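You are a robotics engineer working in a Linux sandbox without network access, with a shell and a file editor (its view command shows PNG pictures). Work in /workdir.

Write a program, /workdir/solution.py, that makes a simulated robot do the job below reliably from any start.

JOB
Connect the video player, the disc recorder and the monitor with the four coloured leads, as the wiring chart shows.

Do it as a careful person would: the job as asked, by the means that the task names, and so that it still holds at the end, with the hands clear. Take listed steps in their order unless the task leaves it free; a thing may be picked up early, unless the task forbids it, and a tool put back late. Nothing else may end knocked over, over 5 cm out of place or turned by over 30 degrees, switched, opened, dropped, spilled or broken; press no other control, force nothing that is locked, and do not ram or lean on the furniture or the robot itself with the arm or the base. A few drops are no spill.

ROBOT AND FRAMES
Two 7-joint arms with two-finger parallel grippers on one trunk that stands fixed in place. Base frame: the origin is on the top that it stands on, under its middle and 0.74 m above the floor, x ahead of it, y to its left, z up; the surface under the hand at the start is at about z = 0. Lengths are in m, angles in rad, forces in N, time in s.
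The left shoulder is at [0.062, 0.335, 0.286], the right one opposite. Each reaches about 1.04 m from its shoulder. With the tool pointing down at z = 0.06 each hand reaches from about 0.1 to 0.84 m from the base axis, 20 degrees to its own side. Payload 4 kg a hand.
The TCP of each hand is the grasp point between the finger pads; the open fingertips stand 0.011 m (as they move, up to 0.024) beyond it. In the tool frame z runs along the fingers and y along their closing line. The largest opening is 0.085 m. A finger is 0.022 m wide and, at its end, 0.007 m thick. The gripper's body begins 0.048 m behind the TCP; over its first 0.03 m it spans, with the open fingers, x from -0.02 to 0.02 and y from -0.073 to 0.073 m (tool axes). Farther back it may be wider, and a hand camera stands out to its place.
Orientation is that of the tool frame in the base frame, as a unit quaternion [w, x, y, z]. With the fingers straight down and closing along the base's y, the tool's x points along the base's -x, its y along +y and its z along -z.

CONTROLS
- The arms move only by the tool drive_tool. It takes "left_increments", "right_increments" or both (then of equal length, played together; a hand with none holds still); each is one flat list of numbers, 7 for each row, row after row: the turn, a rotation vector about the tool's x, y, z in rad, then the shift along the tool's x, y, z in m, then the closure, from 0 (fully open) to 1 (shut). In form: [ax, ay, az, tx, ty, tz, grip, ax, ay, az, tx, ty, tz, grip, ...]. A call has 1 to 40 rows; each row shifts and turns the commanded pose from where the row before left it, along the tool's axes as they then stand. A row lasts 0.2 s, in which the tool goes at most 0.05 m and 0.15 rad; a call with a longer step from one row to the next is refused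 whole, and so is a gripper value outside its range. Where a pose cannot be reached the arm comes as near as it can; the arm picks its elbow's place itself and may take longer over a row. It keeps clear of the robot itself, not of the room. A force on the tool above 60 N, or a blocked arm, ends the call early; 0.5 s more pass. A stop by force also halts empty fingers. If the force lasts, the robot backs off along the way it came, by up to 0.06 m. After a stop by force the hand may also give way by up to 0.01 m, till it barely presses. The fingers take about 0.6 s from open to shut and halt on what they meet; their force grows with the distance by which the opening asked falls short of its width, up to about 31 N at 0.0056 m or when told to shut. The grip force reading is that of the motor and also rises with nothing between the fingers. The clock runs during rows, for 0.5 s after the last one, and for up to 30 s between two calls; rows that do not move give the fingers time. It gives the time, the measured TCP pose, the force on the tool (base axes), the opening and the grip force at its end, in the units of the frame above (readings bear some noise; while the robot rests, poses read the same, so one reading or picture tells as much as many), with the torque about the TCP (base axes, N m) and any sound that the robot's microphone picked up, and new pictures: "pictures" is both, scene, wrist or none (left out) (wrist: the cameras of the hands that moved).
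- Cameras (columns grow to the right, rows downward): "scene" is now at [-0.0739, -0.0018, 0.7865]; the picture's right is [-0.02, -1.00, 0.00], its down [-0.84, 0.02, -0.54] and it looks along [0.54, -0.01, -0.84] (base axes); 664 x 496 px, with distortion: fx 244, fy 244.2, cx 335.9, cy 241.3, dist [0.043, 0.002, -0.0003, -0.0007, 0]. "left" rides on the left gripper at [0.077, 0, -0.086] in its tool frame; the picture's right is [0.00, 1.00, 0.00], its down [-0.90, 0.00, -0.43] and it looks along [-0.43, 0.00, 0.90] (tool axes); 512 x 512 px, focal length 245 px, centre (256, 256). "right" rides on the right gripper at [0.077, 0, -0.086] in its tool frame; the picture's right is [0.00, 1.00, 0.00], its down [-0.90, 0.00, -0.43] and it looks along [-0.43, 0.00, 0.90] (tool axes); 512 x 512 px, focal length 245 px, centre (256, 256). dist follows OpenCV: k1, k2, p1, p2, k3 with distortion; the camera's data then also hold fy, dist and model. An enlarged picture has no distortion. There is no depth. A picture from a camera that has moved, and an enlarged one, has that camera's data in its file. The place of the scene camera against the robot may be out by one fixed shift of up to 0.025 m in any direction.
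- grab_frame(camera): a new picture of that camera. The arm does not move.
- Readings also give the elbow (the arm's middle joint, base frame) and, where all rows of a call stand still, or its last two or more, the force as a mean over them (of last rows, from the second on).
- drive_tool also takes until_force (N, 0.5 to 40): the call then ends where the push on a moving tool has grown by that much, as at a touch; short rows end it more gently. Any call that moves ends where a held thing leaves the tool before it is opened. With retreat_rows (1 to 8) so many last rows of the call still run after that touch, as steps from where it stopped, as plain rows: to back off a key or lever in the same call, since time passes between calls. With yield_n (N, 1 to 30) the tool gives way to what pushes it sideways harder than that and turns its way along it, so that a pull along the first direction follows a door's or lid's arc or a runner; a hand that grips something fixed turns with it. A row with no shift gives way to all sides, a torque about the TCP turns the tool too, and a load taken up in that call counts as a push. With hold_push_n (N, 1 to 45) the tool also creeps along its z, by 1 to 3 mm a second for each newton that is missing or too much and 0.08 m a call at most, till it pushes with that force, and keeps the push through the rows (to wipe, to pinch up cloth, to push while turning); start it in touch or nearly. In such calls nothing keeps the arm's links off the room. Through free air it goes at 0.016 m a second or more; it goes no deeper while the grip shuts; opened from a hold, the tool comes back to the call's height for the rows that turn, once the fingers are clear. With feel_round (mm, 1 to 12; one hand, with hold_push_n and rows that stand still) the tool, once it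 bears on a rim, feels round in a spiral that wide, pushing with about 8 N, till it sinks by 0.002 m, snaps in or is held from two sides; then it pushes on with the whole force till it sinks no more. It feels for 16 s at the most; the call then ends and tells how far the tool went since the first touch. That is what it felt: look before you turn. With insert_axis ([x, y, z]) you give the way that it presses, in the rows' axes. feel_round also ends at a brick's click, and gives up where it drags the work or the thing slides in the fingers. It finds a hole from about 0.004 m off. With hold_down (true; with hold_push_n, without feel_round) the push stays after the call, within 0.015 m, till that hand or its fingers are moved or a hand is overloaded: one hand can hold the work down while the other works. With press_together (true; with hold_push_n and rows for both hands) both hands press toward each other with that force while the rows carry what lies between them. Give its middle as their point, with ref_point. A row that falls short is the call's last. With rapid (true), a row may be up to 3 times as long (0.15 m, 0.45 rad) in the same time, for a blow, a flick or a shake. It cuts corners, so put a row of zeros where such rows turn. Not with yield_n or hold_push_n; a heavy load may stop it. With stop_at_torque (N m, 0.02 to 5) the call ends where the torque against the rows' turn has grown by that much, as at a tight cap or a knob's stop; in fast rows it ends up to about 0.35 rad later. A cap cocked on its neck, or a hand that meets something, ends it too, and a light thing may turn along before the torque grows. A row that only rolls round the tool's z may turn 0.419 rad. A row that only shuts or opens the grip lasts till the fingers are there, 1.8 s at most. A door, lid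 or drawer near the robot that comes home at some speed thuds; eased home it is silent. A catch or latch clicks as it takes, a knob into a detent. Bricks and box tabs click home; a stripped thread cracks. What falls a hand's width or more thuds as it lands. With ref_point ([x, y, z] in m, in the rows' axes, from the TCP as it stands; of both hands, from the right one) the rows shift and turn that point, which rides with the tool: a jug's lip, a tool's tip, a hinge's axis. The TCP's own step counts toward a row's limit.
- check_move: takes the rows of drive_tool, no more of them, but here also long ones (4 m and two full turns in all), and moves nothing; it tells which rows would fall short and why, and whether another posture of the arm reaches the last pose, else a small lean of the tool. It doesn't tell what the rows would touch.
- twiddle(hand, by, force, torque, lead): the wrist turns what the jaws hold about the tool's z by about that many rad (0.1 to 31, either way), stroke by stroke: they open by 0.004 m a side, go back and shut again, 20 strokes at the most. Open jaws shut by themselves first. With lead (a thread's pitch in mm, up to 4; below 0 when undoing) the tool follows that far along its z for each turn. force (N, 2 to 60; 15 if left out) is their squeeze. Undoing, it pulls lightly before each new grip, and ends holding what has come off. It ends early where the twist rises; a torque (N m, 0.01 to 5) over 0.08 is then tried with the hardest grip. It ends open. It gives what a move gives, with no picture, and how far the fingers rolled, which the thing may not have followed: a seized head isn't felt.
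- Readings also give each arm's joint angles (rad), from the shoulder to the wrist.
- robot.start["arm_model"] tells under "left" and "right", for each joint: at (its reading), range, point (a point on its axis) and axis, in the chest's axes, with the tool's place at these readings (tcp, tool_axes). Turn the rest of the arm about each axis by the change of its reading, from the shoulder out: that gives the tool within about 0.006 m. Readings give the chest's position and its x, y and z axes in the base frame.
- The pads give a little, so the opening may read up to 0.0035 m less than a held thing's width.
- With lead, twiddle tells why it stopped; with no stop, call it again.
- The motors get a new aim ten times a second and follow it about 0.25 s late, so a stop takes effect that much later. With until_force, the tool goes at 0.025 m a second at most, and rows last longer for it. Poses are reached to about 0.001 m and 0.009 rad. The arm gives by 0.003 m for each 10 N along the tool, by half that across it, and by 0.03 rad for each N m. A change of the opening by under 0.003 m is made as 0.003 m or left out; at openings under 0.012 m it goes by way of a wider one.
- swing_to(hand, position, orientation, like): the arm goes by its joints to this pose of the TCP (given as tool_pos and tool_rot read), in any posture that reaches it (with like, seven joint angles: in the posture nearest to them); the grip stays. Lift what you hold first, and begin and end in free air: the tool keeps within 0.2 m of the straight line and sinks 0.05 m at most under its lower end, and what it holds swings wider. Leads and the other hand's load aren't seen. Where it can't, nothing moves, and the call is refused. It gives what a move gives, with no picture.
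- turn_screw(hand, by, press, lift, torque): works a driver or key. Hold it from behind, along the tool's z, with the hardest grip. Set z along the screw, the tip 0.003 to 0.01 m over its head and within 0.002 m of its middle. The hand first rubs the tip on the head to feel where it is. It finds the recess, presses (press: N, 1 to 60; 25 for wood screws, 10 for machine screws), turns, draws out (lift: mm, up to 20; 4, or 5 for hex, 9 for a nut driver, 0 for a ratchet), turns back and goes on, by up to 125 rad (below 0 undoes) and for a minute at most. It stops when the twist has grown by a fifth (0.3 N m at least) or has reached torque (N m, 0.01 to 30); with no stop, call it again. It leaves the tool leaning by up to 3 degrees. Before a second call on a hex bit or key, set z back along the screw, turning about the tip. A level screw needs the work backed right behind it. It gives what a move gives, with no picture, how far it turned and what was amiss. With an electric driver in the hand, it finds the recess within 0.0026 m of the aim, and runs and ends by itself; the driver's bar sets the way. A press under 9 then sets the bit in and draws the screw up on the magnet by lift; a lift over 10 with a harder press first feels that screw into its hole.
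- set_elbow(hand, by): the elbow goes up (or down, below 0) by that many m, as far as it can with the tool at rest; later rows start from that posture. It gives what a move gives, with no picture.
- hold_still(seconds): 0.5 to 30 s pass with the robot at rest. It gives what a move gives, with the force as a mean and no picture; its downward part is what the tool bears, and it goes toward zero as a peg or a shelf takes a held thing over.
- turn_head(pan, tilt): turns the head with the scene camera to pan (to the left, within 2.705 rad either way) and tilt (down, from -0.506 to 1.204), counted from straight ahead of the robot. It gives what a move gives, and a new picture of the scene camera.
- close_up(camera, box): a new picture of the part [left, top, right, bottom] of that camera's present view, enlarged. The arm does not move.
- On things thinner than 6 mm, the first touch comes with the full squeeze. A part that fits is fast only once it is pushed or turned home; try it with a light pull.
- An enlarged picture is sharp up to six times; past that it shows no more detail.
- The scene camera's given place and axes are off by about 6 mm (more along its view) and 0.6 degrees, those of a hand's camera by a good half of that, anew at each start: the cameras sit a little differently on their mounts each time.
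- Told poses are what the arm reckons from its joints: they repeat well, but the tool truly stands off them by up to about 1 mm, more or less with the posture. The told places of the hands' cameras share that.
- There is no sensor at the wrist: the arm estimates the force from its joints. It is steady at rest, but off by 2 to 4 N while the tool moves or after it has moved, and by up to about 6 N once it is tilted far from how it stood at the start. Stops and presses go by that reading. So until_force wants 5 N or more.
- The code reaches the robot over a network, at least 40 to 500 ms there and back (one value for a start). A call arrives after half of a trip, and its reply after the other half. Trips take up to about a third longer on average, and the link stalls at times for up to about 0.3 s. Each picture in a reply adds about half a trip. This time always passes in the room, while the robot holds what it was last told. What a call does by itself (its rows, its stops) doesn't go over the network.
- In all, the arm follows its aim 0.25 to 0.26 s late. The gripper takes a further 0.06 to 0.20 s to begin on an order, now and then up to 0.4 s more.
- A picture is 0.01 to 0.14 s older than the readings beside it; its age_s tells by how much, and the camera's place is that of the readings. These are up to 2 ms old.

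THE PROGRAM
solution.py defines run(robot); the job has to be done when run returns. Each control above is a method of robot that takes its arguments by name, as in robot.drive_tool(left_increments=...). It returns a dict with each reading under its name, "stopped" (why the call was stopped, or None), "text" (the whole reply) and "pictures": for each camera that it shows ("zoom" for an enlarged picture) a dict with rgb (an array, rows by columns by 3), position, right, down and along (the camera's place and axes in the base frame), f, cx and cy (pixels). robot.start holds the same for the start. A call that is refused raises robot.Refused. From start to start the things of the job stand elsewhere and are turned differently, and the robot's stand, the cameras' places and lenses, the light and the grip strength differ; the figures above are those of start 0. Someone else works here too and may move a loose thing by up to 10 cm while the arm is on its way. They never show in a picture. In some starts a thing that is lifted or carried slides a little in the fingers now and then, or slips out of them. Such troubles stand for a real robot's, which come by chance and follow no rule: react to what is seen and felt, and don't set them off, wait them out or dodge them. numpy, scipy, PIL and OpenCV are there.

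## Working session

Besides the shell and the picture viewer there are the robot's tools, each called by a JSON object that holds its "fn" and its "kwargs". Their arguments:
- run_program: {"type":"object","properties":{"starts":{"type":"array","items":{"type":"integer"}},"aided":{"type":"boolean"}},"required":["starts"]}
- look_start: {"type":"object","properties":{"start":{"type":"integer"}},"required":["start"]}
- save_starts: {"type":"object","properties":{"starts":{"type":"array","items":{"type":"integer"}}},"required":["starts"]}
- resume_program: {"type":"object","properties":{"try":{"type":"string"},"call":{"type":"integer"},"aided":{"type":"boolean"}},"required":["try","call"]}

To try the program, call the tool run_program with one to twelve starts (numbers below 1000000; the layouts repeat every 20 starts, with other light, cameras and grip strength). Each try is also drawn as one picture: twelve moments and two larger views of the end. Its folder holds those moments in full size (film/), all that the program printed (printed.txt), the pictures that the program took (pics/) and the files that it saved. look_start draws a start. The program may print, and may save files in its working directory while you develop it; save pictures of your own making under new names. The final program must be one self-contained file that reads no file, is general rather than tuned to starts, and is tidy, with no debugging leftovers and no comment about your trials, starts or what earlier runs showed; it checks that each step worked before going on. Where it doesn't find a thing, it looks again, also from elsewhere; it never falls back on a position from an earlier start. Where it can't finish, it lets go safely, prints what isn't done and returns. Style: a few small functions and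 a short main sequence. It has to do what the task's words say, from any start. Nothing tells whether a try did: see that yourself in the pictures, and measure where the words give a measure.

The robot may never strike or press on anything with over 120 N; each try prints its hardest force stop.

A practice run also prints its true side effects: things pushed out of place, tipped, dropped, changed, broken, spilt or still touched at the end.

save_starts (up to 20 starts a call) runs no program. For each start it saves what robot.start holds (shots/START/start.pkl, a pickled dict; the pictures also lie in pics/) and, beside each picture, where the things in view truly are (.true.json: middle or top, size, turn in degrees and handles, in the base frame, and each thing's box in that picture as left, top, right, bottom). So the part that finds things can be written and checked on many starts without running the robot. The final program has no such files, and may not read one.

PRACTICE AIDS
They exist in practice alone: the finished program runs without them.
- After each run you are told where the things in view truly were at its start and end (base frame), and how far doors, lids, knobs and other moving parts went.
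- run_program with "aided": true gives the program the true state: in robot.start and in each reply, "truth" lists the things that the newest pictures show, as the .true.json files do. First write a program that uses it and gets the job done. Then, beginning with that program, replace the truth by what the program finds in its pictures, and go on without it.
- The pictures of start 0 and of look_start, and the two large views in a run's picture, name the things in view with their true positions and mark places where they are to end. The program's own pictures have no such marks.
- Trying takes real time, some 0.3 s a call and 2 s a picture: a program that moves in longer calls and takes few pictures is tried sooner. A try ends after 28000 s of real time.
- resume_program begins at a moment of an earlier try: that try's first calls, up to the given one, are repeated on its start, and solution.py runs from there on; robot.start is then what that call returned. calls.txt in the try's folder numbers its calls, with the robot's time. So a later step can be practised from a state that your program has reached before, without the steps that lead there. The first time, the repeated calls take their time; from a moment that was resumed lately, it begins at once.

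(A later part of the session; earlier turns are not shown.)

```bash
cd /workdir && ls && wc -l src/*.py && cat build.sh && cat src/a_head.py src/b_vision.py
```

```text
build.sh
pics
runs
shots
solution.py
src
start0
tmp
  134 src/a_head.py
  148 src/b_vision.py
  143 src/c_leads.py
  105 src/d_arm.py
   69 src/e_plan.py
  174 src/f_bench.py
  191 src/g_choose.py
  256 src/h_work.py
 1220 total
#!/bin/bash
cd /workdir; cat src/[a-z]_*.py tmp/rec.py > solution.py; python -m pyflakes solution.py 2>/dev/null; python -c "import solution"
"""Connect the video player, the disc recorder and the monitor with the four coloured leads.

The hand cameras find the sockets and the plugs. For each plug, one hand picks it up and pushes it
home until it clicks, while the other hand holds the device down.
"""
from collections import Counter, namedtuple
from itertools import islice, product

import cv2
import numpy as np
from scipy.ndimage import map_coordinates
from scipy.optimize import least_squares, minimize
from scipy.spatial.distance import cdist
from scipy.spatial.transform import Rotation

# The wiring chart: each lead joins the two sockets of its own colour.
CHART = {"yellow": ("player", "recorder"), "white": ("player", "recorder"),
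         "red": ("player", "recorder"), "blue": ("recorder", "monitor")}
# Each device's depth, width and height, and how far its sockets lie left of the middle of its front.
DEVICES = {"player": ((0.22, 0.36, 0.099), {"yellow": -0.04, "white": -0.09, "red": -0.14}),
           "recorder": ((0.22, 0.27, 0.109), {"yellow": 0.105, "white": 0.055, "red": 0.005, "blue": -0.06}),
           "monitor": ((0.22, 0.21, 0.234), {"blue": 0.07, "grey": 0.02})}
SOCKET_Z, SOCKET_RADIUS = 0.042, 0.011
# A plug, measured along its axis from the middle of its body: end of the boot, body, tip of the pin.
BOOT_END, HALF_BODY, PIN_TIP, PLUG_RADIUS = -0.025, 0.015, 0.027, 0.006
SIDES = {"left": 1, "right": -1}
UP, STILL = np.array([0.0, 0.0, 1.0]), np.zeros((10, 6))

FINGERTIP, OPENING = 0.0238, 0.022
# Balls round the nearly shut hand, its wrist and its camera: x, y, z and radius in the tool frame.
HAND = np.array([(0, side * y, z, radius) for side in (-1, 1)
                 for y, z, radius in ((0.010, 0.012, 0.012), (0.020, -0.022, 0.016), (0.043, -0.058, 0.020))]
                + [(0, 0, z, 0.045) for z in np.linspace(-0.11, -0.31, 5)]
                + [(x, side * y, z, radius) for side in (-1, 1)
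                   for x, y, z, radius in ((0.06, 0.025, -0.155, 0.03), (-0.045, 0.01, -0.107, 0.024))]
                + [(0.082, 0, -0.1, 0.025)])
# Balls round the robot's mast and the feet of its arms, in the base frame.
TRUNK = np.array([(0, 0, z, 0.08 if z < 0.15 else 0.04) for z in np.arange(0, 0.8, 0.05)]
                 + [(0.06, side * 0.33, z, 0.052) for side in (-1, 1) for z in np.linspace(0, 0.28, 7)])


class Setback(Exception):
    """A step did not work; the hands are cleared and the table is looked over again."""


# ---------------------------------------------------------------- geometry

class Pose(namedtuple("Pose", "p R")):
    """A place and its axes (columns). A plug's pose has the middle of its body and x along its pin."""

    def __matmul__(self, other):
        return Pose(self.p + self.R @ other.p, self.R @ other.R)

    def __add__(self, shift):
        return Pose(self.p + shift, self.R)

    @property
    def inverse(self):
        return Pose(-self.p @ self.R, self.R.T)

    @property
    def heading(self):
        return np.arctan2(self.R[1, 0], self.R[0, 0])


def tool_axes(heading, tilt, roll=0.0):
    """Fingers down with the camera behind them; `tilt` leans the wrist back and `roll` to the right."""
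    return Rotation.from_euler("ZXY", [heading, roll, -tilt]).as_matrix() @ np.diag([-1.0, 1.0, -1.0])


def fingertips_at(point, axes):
    return Pose(point - FINGERTIP * axes[:, 2], axes)


def level(heading):
    """The level unit vector of a heading."""
    return np.stack([np.cos(heading), np.sin(heading), np.zeros_like(heading)], -1)


def turn(vector):
    return Rotation.from_rotvec(vector).as_matrix()


def wrap(angle):
    return (angle + np.pi) % (2 * np.pi) - np.pi


def unit(vector):
    return vector / np.linalg.norm(vector)


def ramp(value, low, high):
    return np.clip((value - low) / (high - low), 0, 1)


def grid(first, second):
    return np.stack(np.meshgrid(first, second, indexing="ij"), -1)


class Device:
    """A device on the table; `place` is the middle of its front (x, y) and the heading into its sockets."""

    def __init__(self, name, place):
        self.name, self.place = name, np.array(place, float)
        self.size, self.sockets = np.array(DEVICES[name][0]), DEVICES[name][1]
        self.filled = set()

    @property
    def axes(self):
        return turn(self.place[2] * UP)

    def point(self, local):
        return np.asarray(local) @ self.axes.T + [*self.place[:2], 0]

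    def socket(self, colour):
        return self.point([0, self.sockets[colour], SOCKET_Z])

    def seat(self, colour, roll=0.0):
        """The pose of a plug that is home in a socket."""
        return Pose(self.socket(colour), self.axes) @ Pose(np.array([-HALF_BODY, 0, 0]), turn([roll, 0, 0]))

    def boxes(self):
        """Middles and half sizes, in the device's axes, of its case, what stands behind it, and its plugs."""
        case = (self.size / 2 * [1, 0, 1], self.size / 2)
        behind = ([self.size[0] + 0.25, 0, 0.14], [0.25, self.size[1] / 2 + 0.1, 0.14])
        plugs = [([-0.022, self.sockets[colour], SOCKET_Z], [0.022, 0.007, 0.007]) for colour in self.filled]
        return np.array([case, behind] + plugs)

    def distance(self, points):
        local = (points - [*self.place[:2], 0]) @ self.axes
        outside = [np.abs(local - middle) - half for middle, half in self.boxes()]
        return np.min([np.linalg.norm(np.maximum(d, 0), axis=-1) + np.minimum(d.max(-1), 0) for d in outside], 0)


# ---------------------------------------------------------------- pictures

class View:
    """A hand camera's picture; `mount` is the camera's shift and turn from its told place."""

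    def __init__(self, picture, hand, mount):
        self.hand, self.mount = hand, mount
        self.told = Pose(np.array(picture["position"]), np.array([picture[k] for k in ("right", "down", "along")]).T)
        self.f, self.centre = picture["f"], np.array([picture["cx"], picture["cy"]]) - 0.5
        rgb = picture["rgb"].astype(np.float32)
        coarse = cv2.resize(rgb, (64, 64), interpolation=cv2.INTER_AREA).reshape(-1, 3) + 10
        cast = np.median(coarse / coarse.mean(1, keepdims=True), 0)
        self.rgb = np.minimum(rgb * cast.max() / cast, 255)

    @property
    def camera(self):
        return Pose(self.told.p + self.told.R @ self.mount[:3], self.told.R @ turn(self.mount[3:]))

    def project(self, points):
        place, axes = self.camera
        local = (points - place) @ axes
        return local[..., :2] / np.maximum(local[..., 2:], 1e-3) * self.f + self.centre

    def on_level(self, pixel, z):
        """Where the ray through a pixel meets a level plane."""
        place, axes = self.camera
        ray = axes @ [*(pixel - self.centre), self.f]
        return place + ray * (z - place[2]) / min(ray[2], -1e-6)

    def resample(self, image, points):
        pixels = self.project(points).astype(np.float32)
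        return cv2.remap(image, pixels[..., 0], pixels[..., 1], cv2.INTER_LINEAR)

    def shows(self, points):
        pixels = self.project(points)
        return np.all((pixels > 2) & (pixels < np.array(self.rgb.shape[1::-1]) - 3), -1)


def tint(rgb, colour):
    """How strongly each pixel has a lead's colour; for white, its brightness."""
    r, g, b = np.moveaxis(rgb, -1, 0)
    if colour in ("white", "grey"):
        return rgb.min(-1) / 255
    excess = {"yellow": np.minimum(r, g) - b, "red": r - g - np.abs(g - b), "blue": b - r}[colour]
    return excess / (rgb.max(-1) + 20)


def coloured_discs(view, colour):
    """Places, at socket height, of the separate patches of a colour that are about as big as a socket."""
    count, labels = cv2.connectedComponents((tint(view.rgb, colour) > 0.2).astype(np.uint8))
    places = []
    for label in range(1, count):
        pixels = np.argwhere(labels == label)[:, ::-1]
        place = view.on_level(pixels.mean(0), SOCKET_Z)
        length = np.ptp(pixels, axis=0).max() / view.f * ((place - view.camera.p) @ view.camera.R[:, 2])
        if len(pixels) >= 8 and 0.011 < length < 0.034 and 0.2 < place[0] < 0.65:
            places.append(place)
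    return places


def spot_socket(view, device, colour, reach, rim=True):
    """The pixel of a socket's hole within `reach` of where it is expected, and how clearly it shows.

    Without `rim` only the middle of the coloured disc is used, as seen between the closed fingers.
    """
    step, margin = 0.00025, 0.014
    steps = np.arange(-int((reach + margin) / step), int((reach + margin) / step) + 1) * step
    face = device.socket(colour) + grid(steps, steps) @ device.axes.T[1:]
    patch = view.resample(view.rgb, face)
    edge = int(margin / step)
    radius = np.linalg.norm(grid(*[np.arange(-edge, edge + 1) * step] * 2), axis=-1)

    def ring(image, inner, outer):
        kernel = ((radius >= inner) & (radius <= outer)).astype(np.float32)
        return cv2.filter2D(image, -1, kernel / kernel.sum())[edge:-edge, edge:-edge]

    band = (0.0034, SOCKET_RADIUS - 0.001 if rim else 0.005)
    disc = ring(patch, *band)
    spread = np.sqrt(np.maximum(ring(patch ** 2, *band) - disc ** 2, 0).sum(-1))
    score = (disc - ring(patch, 0, 0.0018)).max(-1) - 2 * spread
    if rim:
        score += np.linalg.norm(disc - ring(patch, SOCKET_RADIUS + 0.0005, SOCKET_RADIUS + 0.0025), axis=-1)
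    if colour not in ("white", "grey"):
        score -= 200 * (tint(disc, colour) < 0.15)
    best = np.unravel_index(np.argmax(cv2.GaussianBlur(score, (0, 0), 1)), score.shape)
    inside = all(0 < index < len(score) - 1 for index in best)
    place = face[best[0] + edge, best[1] + edge]
    return view.project(place), score[best] / (disc[best].max() + 20) * inside * view.shows(place)


def guess_devices(view):
    """Rough places of the devices whose socket colours show in a picture."""
    discs = {colour: coloured_discs(view, colour) for colour in ("yellow", "red", "blue")}
    guesses = []
    for yellow, red in product(discs["yellow"], discs["red"]):
        if abs(np.linalg.norm(yellow - red) - 0.10) < 0.012 and yellow[1] - red[1] > 0.06:
            heading = np.arctan2(red[0] - yellow[0], yellow[1] - red[1])
            guesses += [(name, "red", red, heading) for name in ("player", "recorder")]
    guesses += [("monitor", "blue", blue, h) for blue in discs["blue"] for h in np.arange(-0.8, 0.5, 0.03)]
    best = {}
    for name, colour, socket, heading in guesses:
        device = Device(name, [*(socket - DEVICES[name][1][colour] * level(heading + np.pi / 2))[:2], heading])
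        score = likeness(view, device)
        if score > best.get(name, (0.0,))[0]:
            best[name] = (score, device)
    return best


def likeness(view, device):
    """How well a picture agrees with a device at this place; below zero where it does not."""
    def seen(across, heights):
        points = device.point(np.insert(grid(across, heights), 0, 0, -1))
        return view.resample(view.rgb, points)[view.shows(points)]

    offsets = list(device.sockets.values())
    panel = seen(np.linspace(min(offsets) - 0.02, max(offsets) + 0.02, 20), [0.016, 0.024])
    around = {c: seen(y + np.array([-0.006, 0.006]), [SOCKET_Z]) for c, y in device.sockets.items()}
    if len(panel) < 30 or not all(len(pixels) for pixels in around.values()):
        return -1.0
    bright, table = np.median(panel.mean(-1)), np.median(view.rgb[:200])
    if device.name == "monitor":
        grey, screen = around["grey"].mean(), seen(np.linspace(-0.075, 0.075, 16), [0.10, 0.14, 0.18])
        if len(screen) < 10 or np.median(tint(panel, "yellow")) < 0.04 or np.median(screen) > 0.6 * bright:
            return -1.0
        between = seen(device.sockets["grey"] + np.array([-0.016, 0.016]), [SOCKET_Z]).mean()
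        return (between - grey - panel.mean(-1).std()) / bright
    if device.name == "recorder":
        return min(bright / table - 0.8, tint(around["blue"], "blue").mean() - 0.1)
    return min(0.9 - bright / table, tint(around["white"], "white").mean() - bright / 255 - 0.1)


def fit_devices(devices, sightings, mounts=()):
    """Move the devices, and the camera mounts if given, to agree with (view, device, colour, pixel) sightings."""
    parts = [device.place for device in devices] + list(mounts)
    start = np.concatenate(parts)
    leeway = np.concatenate([[0.05, 0.05, 0.05]] * len(devices) + [[0.005] * 3 + [0.008] * 3] * len(mounts))

    def misfit(x):
        for part, values in zip(parts, np.split(start + x * leeway, np.cumsum([len(p) for p in parts]))):
            part[:] = values
        errors = [(view.project(device.socket(colour)) - pixel) / (0.0016 * view.f)
                  for view, device, colour, pixel in sightings]
        return np.concatenate(errors + [x])

    errors = misfit(least_squares(misfit, np.zeros(len(start)), loss="soft_l1").x)
    return np.median(np.abs(errors[:2 * len(sightings)]))
```

```bash
cd /workdir && cat src/c_leads.py src/d_arm.py
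```

```text
def hidden_pixels(view, devices, balls):
    """The pixels that show a device, the robot or the camera's own fingers rather than the table."""
    hidden = np.zeros(view.rgb.shape[:2], np.uint8)
    hidden[max(0, int(view.centre[1] + 0.08 * view.f)):] = 1
    cube = np.array(list(product(np.linspace(-1, 1, 6), repeat=3)))
    sphere = cube / np.linalg.norm(cube, axis=1, keepdims=True)
    solids = [device.point(middle + cube * (half + 0.003))
              for device in devices.values() for middle, half in device.boxes()]
    for points in solids + [ball[:3] + (ball[3] + 0.012) * sphere for ball in balls]:
        ahead = points[(points - view.camera.p) @ view.camera.R[:, 2] > 0.02]
        if len(ahead):
            cv2.fillConvexPoly(hidden, cv2.convexHull(view.project(ahead).astype(np.int32)), 1)
    return hidden


def lead_shares(rgb, seen, step):
    """How much each cell of a plan of the table shows of each lead, from 0 to 1."""
    wide, narrow = (int(size / step) | 1 for size in (0.05, 0.007))
    window = cv2.getStructuringElement(cv2.MORPH_ELLIPSE, (narrow, narrow))
    rgb = np.where(seen[..., None], rgb, np.median(rgb[seen], 0) if seen.any() else 0)
    table = cv2.medianBlur(rgb.astype(np.uint8), wide).astype(np.float32)
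    scale, glare = rgb.max(-1) + 20, rgb.min(-1) > np.maximum(205, table.min(-1) + 15)
    shares = {}
    for colour in ("yellow", "red", "blue"):
        excess = tint(rgb, colour) * scale
        share = ramp(excess / np.maximum(cv2.dilate(excess, window), 0.35 * scale), 0.25, 0.6)
        # Glare on a lead would pass for white, so it is given to the colour beside and around it.
        share = np.maximum(share, glare * ramp(cv2.dilate(share, window), 0.5, 0.9) * (colour == "yellow"))
        shares[colour] = cv2.morphologyEx(share, cv2.MORPH_CLOSE, window)
    rise = np.maximum((rgb - table).min(-1), 0) * ramp(np.max(list(shares.values()), 0), 0.7, 0.3)
    least = np.clip(255 - table.min(-1), 25, 15 + 0.6 * table.min(-1))
    shares["white"] = ramp(rise / np.maximum(cv2.dilate(rise, window), least), 0.2, 0.75)
    return shares


class LeadMap:
    """A plan of part of the table with the leads on it, drawn from (view, hidden pixels) pairs."""

    # A plug has its colour on both flanks of its body, on its boot and on the lead behind it, but none beside
    # or before it. Each row: weight, places along and across the plug, and how those across are combined.
    PATTERN = [(1.0, np.linspace(-0.013, 0.013, 6), [-0.0042, 0.0042], np.min),
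               (0.3, [-0.021, -0.025], [0.0], np.max),
               (0.2, [-0.036], np.linspace(-0.009, 0.009, 7), np.max),
               (-0.6, np.linspace(-0.024, 0.015, 6), [-0.011, 0.011], np.max),
               (-0.4, [0.02], [-0.0045, 0.0045], np.max),
               (-0.4, [0.033], np.linspace(-0.012, 0.012, 7), np.max)]

    def __init__(self, views, middle, half_size, step):
        self.corner, self.step = np.subtract(middle[:2], half_size), step
        cells = self.corner + grid(*[np.arange(0, 2 * half, step) for half in half_size])
        points = np.insert(cells, 2, PLUG_RADIUS, -1)
        nearest = np.full(cells.shape[:2], np.inf)
        self.leads = {colour: np.zeros(cells.shape[:2], np.float32) for colour in CHART}
        for view, hidden in views:
            seen = view.shows(points) & (view.resample(hidden, points) == 0)
            distance = np.where(seen, np.linalg.norm(points - view.camera.p, axis=-1), np.inf)
            better, nearest = distance < nearest, np.minimum(distance, nearest)
            for colour, share in lead_shares(view.resample(view.rgb, points), seen, step).items():
                self.leads[colour][better] = share[better]
        self.unseen = np.isinf(nearest)
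        self.points = {colour: cells[share > 0.7] for colour, share in self.leads.items()}

    def plugs(self, colour):
        """Scores and poses of what looks like a loose plug of a colour, the likeliest first."""
        covered = np.max([self.leads[other] for other in CHART if other != colour] + [self.unseen], 0)
        cells = np.argwhere(cv2.GaussianBlur(self.leads[colour], (0, 0), 0.003 / self.step) > 0.68)
        turns = turn(np.arange(0, 2 * np.pi, 0.1)[:, None] * UP)
        score, found = 0, []
        for weight, along, across, combine in self.PATTERN:
            image = np.minimum(self.leads[colour] + (0.5 if weight > 0 else 0.25) * covered, 1)
            offsets = grid(along, across) @ turns[:, None, :2, :2].swapaxes(2, 3) / self.step
            samples = map_coordinates(image, np.moveaxis(cells[:, None, None, None] + offsets, -1, 0), order=1)
            score = score + weight * combine(samples, -1).mean(-1)
        while len(cells) and score.max() > 0.85:
            cell, heading = np.unravel_index(np.argmax(score), score.shape)
            place = np.append(self.corner + cells[cell] * self.step, PLUG_RADIUS)
            found.append((score.max(), Pose(place, turns[heading])))
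            score[np.linalg.norm(cells - cells[cell], axis=1) * self.step < 0.04] = 0
        return found

    def astride(self, colour, place, heading):
        """The place and opening at which the fingers stand on both sides of a lead, or None."""
        along, across = ((self.points[colour] - place[:2]) @ turn(heading * UP)[:2, :2]).T
        between = (np.abs(along) < 0.013) & (np.abs(across) < 0.035)
        if not between.any() or np.ptp(along[between]) < 0.018 or np.ptp(across[between]) > 0.038:
            return None
        aside = (across[between].max() + across[between].min()) / 2
        return place + aside * level(heading + np.pi / 2), np.ptp(across[between]) + 0.008

    def finger_room(self, colour, place, heading, opening=OPENING):
        """The gap between the open fingertips, astride one lead at a place, and all the other leads."""
        points = np.vstack([self.points[other] for other in CHART if other != colour])
        local = np.abs((points - place[:2]) @ turn(heading * UP)[:2, :2])
        beside = local[local[:, 1] > PLUG_RADIUS]
        return (beside - [0.011, opening / 2 + 0.007]).max(1).min(initial=0.05)


def outline(view, plug):
    """Pixels just inside and just outside the edges of a plug that is seen from behind."""
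    towards = (view.camera.p - plug.p) @ plug.R * [0, 1, 1]
    top = unit(towards)
    side = np.cross([1, 0, 0], top)

    def ring(along, radius, angles):
        return [along, 0, 0] + radius * (np.outer(np.sin(angles), side) + np.outer(np.cos(angles), top))

    def flank(start, end, first, last, sign):
        return np.linspace([start, 0, 0] + sign * first * side, [end, 0, 0] + sign * last * side, 6)

    edges = [ring(HALF_BODY, PLUG_RADIUS, np.linspace(-1.1, 1.1, 12)),
             ring(-0.0132, PLUG_RADIUS, np.linspace(1.5, 2.3, 4)),
             ring(-0.0132, PLUG_RADIUS, -np.linspace(1.5, 2.3, 4))]
    edges += [flank(-0.011, 0.013, PLUG_RADIUS, PLUG_RADIUS, sign) for sign in (-1, 1)]
    edges += [flank(-0.0235, -0.019, 0.0033, 0.0039, sign) for sign in (-1, 1)]
    pixels = [view.project(plug.p + edge @ plug.R.T) for edge in edges]
    tangents = np.vstack([np.gradient(edge, axis=0) for edge in pixels])
    normals = tangents[:, ::-1] * [1, -1] / np.linalg.norm(tangents, axis=1, keepdims=True)
    return np.vstack(pixels), normals


def fit_plug(view, posed, spread):
    """Vary posed(x), within about `spread`, until the plug's outline lies on edges in the picture."""
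    scale = view.f / np.linalg.norm(posed(0 * spread).p - view.camera.p)
    image = cv2.GaussianBlur(np.log(view.rgb + 20), (0, 0), 0.0003 * scale)

    def mismatch(x):
        pixels, normals = outline(view, posed(x * spread))
        sides = np.array([pixels + sign * 0.0005 * scale * normals for sign in (-1, 1)], np.float32)
        inside, outside = cv2.remap(image, sides[..., 0], sides[..., 1], cv2.INTER_LINEAR)
        return 0.01 * x @ x - np.tanh(np.abs(inside - outside).max(-1) / 0.5).mean()

    starts = sorted(map(np.array, product(np.linspace(-1.5, 1.5, 7), repeat=len(spread))), key=mismatch)[:4]
    simplex = 0.3 * np.vstack([0 * spread, np.eye(len(spread))])
    best = min((minimize(mismatch, x, method="Nelder-Mead", options={"initial_simplex": x + simplex, "xatol": 0.02})
                for x in starts), key=lambda result: result.fun)
    return posed(best.x * spread), -best.fun


def fit_lying_plug(view, plug):
    return fit_plug(view, lambda x: plug @ Pose(np.array([x[0], x[1], 0]), turn(x[2] * UP)),
                    np.array([0.003, 0.0012, 0.1]))[0]


# ---------------------------------------------------------------- arms

class Arm:
    """One arm: its geometry, its readings and its plain moves."""

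    def __init__(self, robot, name, readings):
        self.robot, self.name, self.side, self.readings = robot, name, SIDES[name], readings
        self.mount, self.opening, self.busy, self.heard = np.zeros(6), OPENING, False, ""
        model = robot.start["arm_model"][name]
        chest, axes = np.array(robot.start["chest position"]), np.array(robot.start["chest axes"])
        self.modelled, (self.low, self.high) = np.array(model["at"]), np.array(model["range"]).T
        self.pivots = model["point"] @ axes + chest
        self.hinges = np.array([unit(hinge) for hinge in model["axis"] @ axes])
        self.tool = Pose(model["tcp"] @ axes + chest, (model["tool_axes"] @ axes).T)
        self.seeds = np.random.default_rng(0).uniform(self.low, self.high, (160, 7))

    def reading(self, name):
        return np.array(self.readings[f"{self.name}_{name}"])

    @property
    def joints(self):
        return self.reading("joint angles")

    @property
    def pose(self):
        return Pose(self.reading("tool_pos"), Rotation.from_quat(np.roll(self.reading("tool_rot"), -1)).as_matrix())

    def forward(self, postures):
        """Tool poses, joint pivots and joint axes of an array of postures."""
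        axes, shift, pivots, hinges = np.tile(np.eye(3), (len(postures), 1, 1)), 0, [], []
        for pivot, hinge, angles in zip(self.pivots, self.hinges, (postures - self.modelled).T):
            pivots.append(axes @ pivot + shift)
            hinges.append(axes @ hinge)
            axes = axes @ turn(angles[:, None] * hinge)
            shift = pivots[-1] - axes @ pivot
        return Pose(shift, axes) @ self.tool, np.stack(pivots, 1), np.stack(hinges, 1)

    def solve(self, pose, postures, steps):
        """Bend each of the postures towards a tool pose; also tells which of them get there."""
        for _ in range(steps):
            tool, pivots, hinges = self.forward(postures)
            twist = Rotation.from_matrix(pose.R @ tool.R.transpose(0, 2, 1)).as_rotvec()
            error = np.hstack([pose.p - tool.p, 0.3 * twist])
            jacobian = np.concatenate([np.cross(hinges, tool.p[:, None] - pivots), 0.3 * hinges], 2)
            normal = jacobian.transpose(0, 2, 1) @ jacobian + 2e-4 * np.eye(6)
            change = (jacobian @ np.linalg.solve(normal, error[..., None]))[..., 0]
            change /= np.maximum(1, 2 * np.abs(change).max(1, keepdims=True))
            postures = np.clip(postures + change, self.low + 0.05, self.high - 0.05)
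        return postures, np.linalg.norm(error, axis=1) < 1e-3

    def balls(self, postures):
        """Balls (x, y, z, radius) round the hand, the forearm and the upper arm in each posture."""
        tool, pivots, _ = self.forward(np.atleast_2d(postures))
        hand = tool.p[:, None] + HAND[:, :3] @ tool.R.transpose(0, 2, 1)
        links = [pivots[:, a] + share * (pivots[:, b] - pivots[:, a])
                 for a, b, last in ((3, 5, 0.75), (3, 1, 0.6)) for share in np.linspace(0, last, 4)]
        centres = np.concatenate([hand, np.stack(links, 1)], 1)
        return np.insert(centres, 3, np.append(HAND[:, 3], [0.055] * len(links)), 2)

    def call(self, control, **arguments):
        try:
            reply = getattr(self.robot, control)(**arguments)
        except self.robot.Refused as refusal:
            raise Setback(f"{control} was refused: {refusal}")
        self.readings.update(reply)
        self.heard += str(reply.get("heard") or "")
        return reply

    def drive(self, steps, **options):
        """Play rows of turns and shifts, with the fingers at their set opening."""
        rows = [float(value) for step in steps for value in (*step, 1 - self.opening / 0.085)]
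        return self.call("drive_tool", **{f"{self.name}_increments": rows}, **options)

    def move(self, goal, step=0.025, **options):
        """Take the tool straight to a pose; tells whether it got there."""
        way = self.pose.inverse @ goal
        twist = Rotation.from_matrix(way.R).as_rotvec()
        count = int(min(40, 1 + max(np.linalg.norm(way.p) / step, np.linalg.norm(twist) / 0.12)))
        reply = self.drive([(*twist / count, *way.p @ turn(twist * row / count) / count) for row in range(count)],
                           **options)
        return not reply["stopped"] and np.linalg.norm(self.pose.p - goal.p) < 0.006

    def grip(self, opening):
        self.opening = opening
        self.drive(np.zeros((1, 6)))

    def swing(self, posture, halvings=2):
        """Go to a posture by the joints; if that is refused, in shorter legs, and failing that in straight ones."""
        goal = Pose(*(part[0] for part in self.forward(posture[None])[0]))
        try:
            there = not self.call("swing_to", hand=self.name, position=goal.p.tolist(), like=posture.tolist(),
                                  orientation=np.roll(Rotation.from_matrix(goal.R).as_quat(), 1).tolist())["stopped"]
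        except Setback:
            if halvings:
                self.swing((self.joints + posture) / 2, halvings - 1)
                return self.swing(posture, halvings - 1)
            there = self.move(goal)
        if not there:
            raise Setback(f"the {self.name} arm was stopped on its way")

    def look(self, box=None):
        reply = self.call("close_up", camera=self.name, box=box) if box else self.call("grab_frame", camera=self.name)
        return View(reply["pictures"]["zoom" if box else self.name], self.name, self.mount)
```

```bash
cd /workdir && cat src/e_plan.py src/f_bench.py
```

```text
# ---------------------------------------------------------------- planning

def gaps(balls, others):
    """The gap from each ball to the nearest of some other balls."""
    centres = balls[..., :3].reshape(-1, 3)
    return (cdist(centres, others[:, :3]) - others[:, 3]).min(1).reshape(balls.shape[:-1]) - balls[..., 3]


def clearance(balls, devices, others=None):
    """The smallest gap from each set of balls to the devices, the trunk and, less a margin, another arm."""
    room = [device.distance(balls[..., :3]) - balls[..., 3] for device in devices.values()]
    room.append(gaps(balls, TRUNK) - 0.01)
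    if others is not None:
        room.append(gaps(balls, others) - 0.03)
    return np.min(room, 0).min(-1)


def hand_room(pose, devices, opening=OPENING):
    centres = HAND[:, :3].copy()
    centres[:6, 1] += np.sign(centres[:6, 1]) * (opening - OPENING) / 2
    return clearance(np.insert(pose.p + centres @ pose.R.T, 3, HAND[:, 3], 1), devices)


def postures_for(arm, poses, devices, others=None):
    """Costs and postures (option, pose, joint) in which an arm can run through poses that lie close together."""
    chain, usable = [arm.seeds], True
    for pose in poses:
        postures, reached = arm.solve(pose, chain[-1], 30 if len(chain) == 1 else 8)
        usable &= reached & (len(chain) == 1 or np.abs(postures - chain[-1]).max(1) < 0.9)
        chain.append(postures)
    chain = np.stack(chain[1:], 1)[usable]
    if not len(chain):
        return np.zeros(0), chain
    balls = arm.balls(chain.reshape(-1, 7)).reshape(*chain.shape[:2], -1, 4)
    room = clearance(balls[:, :, 6:], devices, others).min(1)
    slack = np.minimum(chain - arm.low, arm.high - chain).min(1) * [1, 1, 1, 2, 1, 1, 1]
    stretch = chain[..., 3].min(1)
    elbow = balls[:, :, len(HAND), 2].min(1)
    cost = 6 * np.exp(-slack / 0.15).sum(1) + np.exp(-room / 0.015) + 3 * np.exp(-stretch / 0.3) - 4 * elbow
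    usable = (room > 0.003) & (slack.min(1) > 0.12) & (elbow > 0.2)
    return cost[usable], chain[usable]


def travel(starts, goals):
    """The cost of the joints' way between each pair of postures."""
    return 0.4 * cdist(starts, goals, "chebyshev") + 0.25 * cdist(starts, goals)


def route(arm, start, goal, devices, others, anchor=None):
    """Postures to swing through, keeping clear of everything and within a held lead's length; None if blocked."""
    share = np.linspace(0, 1, 13)[:, None]
    middles = (start + goal) / 2 + np.random.default_rng(1).normal(size=(120, 7)) * [[[0]], [[0.2]], [[0.45]], [[0.8]]]
    for vias in (middles[0, :1], *np.clip(middles[1:], arm.low + 0.1, arm.high - 0.1)):
        vias = vias[:, None]
        ways = np.concatenate([start + share * (vias - start), vias + share * (goal - vias)], 1)
        balls = arm.balls(ways.reshape(-1, 7)).reshape(*ways.shape[:2], -1, 4)
        room = np.minimum(clearance(balls, devices, others), (balls[..., 2] - balls[..., 3]).min(-1) - 0.03)
        ramps = np.linspace(0, 0.1, ways.shape[1])
        clear = room >= np.minimum(0.03, np.minimum(room[0, 0] + ramps, room[0, -1] + ramps[::-1])) - 0.005
        if anchor is not None:
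            span = np.linalg.norm(balls[:, :, 0, :3] - anchor, axis=-1)
            clear &= (span < max(LEAD_LENGTH - 0.03, span[0, 0] + 0.01)) & (balls[:, :, 0, 2] < 0.22)
        vias = vias[clear.all(1), 0]
        if len(vias):
            best = vias[np.argmin(travel(vias, [start, goal]).sum(1))]
            return [goal] if np.allclose(best, middles[0, 0]) else [best, goal]
    return None


# ---------------------------------------------------------------- the bench and looking it over

CAMERA = np.array([0.077, 0.0, -0.086])
CAMERA_AIM = np.array([-0.43, 0.0, 0.90])
# Places of the left hand's camera (x, y, z) with the hand's heading, tilt and roll; mirrored for the right.
LOOKOUTS = [(0.17, 0.26, 0.42, 0.2, 0.1, -0.1), (0.14, 0.17, 0.34, 0.5, 0.35, -0.1), (0.27, 0.24, 0.42, 1.3, 0.0, 0.0)]
OUT_OF_THE_WAY = (0.20, 0.52, 0.52, 0.9, 0.0, 0.0)


class Bench:
    """The two arms and what is known of the table."""

    def __init__(self, robot):
        readings = dict(robot.start)
        self.arms = [Arm(robot, name, readings) for name in SIDES]
        self.devices, self.failures, self.tries = {}, [], Counter()

    def other(self, arm):
        return self.arms[self.arms[0] is arm]

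    def other_balls(self, arm):
        other = self.other(arm)
        return other.balls(other.joints)[0]

    def go(self, arm, posture, anchor=None):
        """Swing an arm to a posture; the other arm makes way if it has to."""
        def way():
            return route(arm, arm.joints, posture, self.devices, self.other_balls(arm), anchor)

        blocked = gaps(arm.balls(posture), self.other_balls(arm)).min() < 0.06
        if (blocked or not way()) and not self.other(arm).busy:
            self.reach(self.other(arm), station(self.other(arm), OUT_OF_THE_WAY))
        for leg in way() or [None]:
            if leg is None:
                raise Setback(f"the {arm.name} arm has no clear way")
            arm.swing(leg)

    def reach(self, arm, pose):
        """Swing an arm to a tool pose, if that is possible as things stand."""
        if np.linalg.norm(arm.pose.p - pose.p) < 0.01 and np.allclose(arm.pose.R, pose.R, atol=0.05):
            return True
        others = self.other_balls(arm)
        cost, postures = postures_for(arm, [pose], self.devices, others)
        for index in np.argsort(cost + travel([arm.joints], postures[:, 0])[0])[:3]:
            way = route(arm, arm.joints, postures[index, 0], self.devices, others)
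            if way:
                try:
                    for leg in way:
                        arm.swing(leg)
                except Setback:
                    return False
                return True
        return False

    def look_from(self, lookout):
        """Take both hands to a look-out and return their pictures."""
        lowest_first = sorted(self.arms, key=lambda arm: arm.pose.p[2])
        there = {arm: self.reach(arm, station(arm, lookout)) for arm in lowest_first}
        return [arm.look() for arm in self.arms if there[arm] or self.reach(arm, station(arm, lookout))]

    def with_hidden(self, view):
        arm = self.arms[list(SIDES).index(view.hand)]
        balls = np.vstack([TRUNK, self.other_balls(arm), arm.balls(arm.joints)[0, len(HAND):]])
        return view, hidden_pixels(view, self.devices, balls)

    def open_sockets(self):
        return [(colour, self.devices[name]) for colour, name in ORDER if colour not in self.devices[name].filled]

    def mishaps(self, place):
        return sum(np.linalg.norm(place[:2] - failure[:2]) < 0.02 for failure in self.failures)


def station(arm, lookout):
    x, y, z, heading, tilt, roll = lookout
    axes = tool_axes(arm.side * heading, tilt, arm.side * roll)
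    return Pose([x, arm.side * y, z] - axes @ CAMERA, axes)


def faces(view, device, colour, furthest=0.6):
    """Whether a socket is near enough to a camera, turned towards it, and in its picture clear of the fingers."""
    socket = device.socket(colour)
    ray = socket - view.camera.p
    return (view.shows(socket) and view.project(socket)[1] < 280
            and np.linalg.norm(ray) < min(furthest, ray @ device.axes[:, 0] / 0.3))


def sightings_of(devices, views, reach, furthest=0.6):
    """The open sockets that show clearly in the pictures, within `reach` of where they are expected."""
    found = []
    for view, device in product(views, devices):
        for colour in sorted(set(device.sockets) - device.filled):
            if faces(view, device, colour, furthest):
                pixel, quality = spot_socket(view, device, colour, reach)
                if quality > 0.25:
                    found.append((view, device, colour, pixel))
    return found


def find_devices(bench):
    """Find the three devices, then measure them and the cameras' mounts from several sides."""
    best = {}
    for lookout in LOOKOUTS:
        for view in bench.look_from(lookout):
            for name, guess in guess_devices(view).items():
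                best[name] = max(guess, best.get(name, guess), key=lambda scored: scored[0])
        if len(best) == len(DEVICES):
            break
    else:
        raise Setback(f"cannot find the {' and the '.join(set(DEVICES) - set(best))}")
    bench.devices = {name: device for name, (_, device) in best.items()}
    devices, views = list(bench.devices.values()), []
    for arm, (name, colour) in zip(bench.arms, (("player", "red"), ("recorder", "blue"))):
        device = bench.devices[name]
        for heading, roll in ((0.6, 0.0), (0.0, 0.35), (-0.45, 0.0)):
            for tilt in (0.42, 0.25, 0.1):
                axes = tool_axes(device.place[2] + arm.side * heading, tilt, arm.side * roll)
                pose = Pose(device.socket(colour) - axes @ (CAMERA + 0.26 * CAMERA_AIM), axes)
                if hand_room(pose, bench.devices) > 0.03 and bench.reach(arm, pose):
                    views.append(arm.look())
                    break
        bench.reach(arm, station(arm, LOOKOUTS[0]))
    for reach in (0.014, 0.004):
        sightings = sightings_of(devices, views, reach, 0.42)
        misfit = fit_devices(devices, sightings, [arm.mount for arm in bench.arms])
    note("survey", len(views), len(sightings), misfit, {d.name: d.place for d in devices}, [a.mount for a in bench.arms])
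    if misfit > 1.0 or {sighting[1] for sighting in sightings} != set(devices):
        bench.devices = {}
        raise Setback("the pictures of the sockets do not agree")


def follow_devices(bench, views):
    """Keep up with a device that has been shifted."""
    for device in {device for _, device in bench.open_sockets()}:
        before = device.place.copy()
        sightings = sightings_of([device], views, 0.02)
        if not sightings:
            guesses = [guess_devices(view).get(device.name) for view in views]
            if any(guesses):
                device.place[:] = max(filter(None, guesses), key=lambda scored: scored[0])[1].place
                sightings = sightings_of([device], views, 0.02)
        if sightings:
            fit_devices([device], sightings)
        shift = max(np.linalg.norm(device.socket(c) - Device(device.name, before).socket(c)) for c in device.sockets)
        note("follow", device.name, len(sightings), shift)
        if not sightings or shift < 0.005:
            device.place[:] = before


def recheck_sockets(bench, table, views):
    """Count a socket as open again if its hole shows and one plug too many of its colour lies on the table."""
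    for colour in CHART:
        seated = [device for device in bench.devices.values() if colour in device.filled]
        if seated and len(seated) + sum(score > 1.3 for score, _ in table.plugs(colour)) > 2:
            holes = [(spot_socket(view, device, colour, 0.005)[1], device)
                     for view, device in product(views, seated) if faces(view, device, colour)]
            quality, device = max(holes, key=lambda hole: hole[0], default=(0, None))
            note("recheck", colour, quality)
            if quality > 0.35:
                device.filled.remove(colour)


def look_over(bench, lookouts):
    """A plan of the table with the leads on it."""
    views = []
    for lookout in lookouts:
        new = bench.look_from(lookout)
        if not views:
            follow_devices(bench, new)
        views += [bench.with_hidden(view) for view in new]
    table = LeadMap(views, (0.3, 0.0), (0.3, 0.6), 0.0015)
    recheck_sockets(bench, table, [view for view, _ in views])
    return table
```

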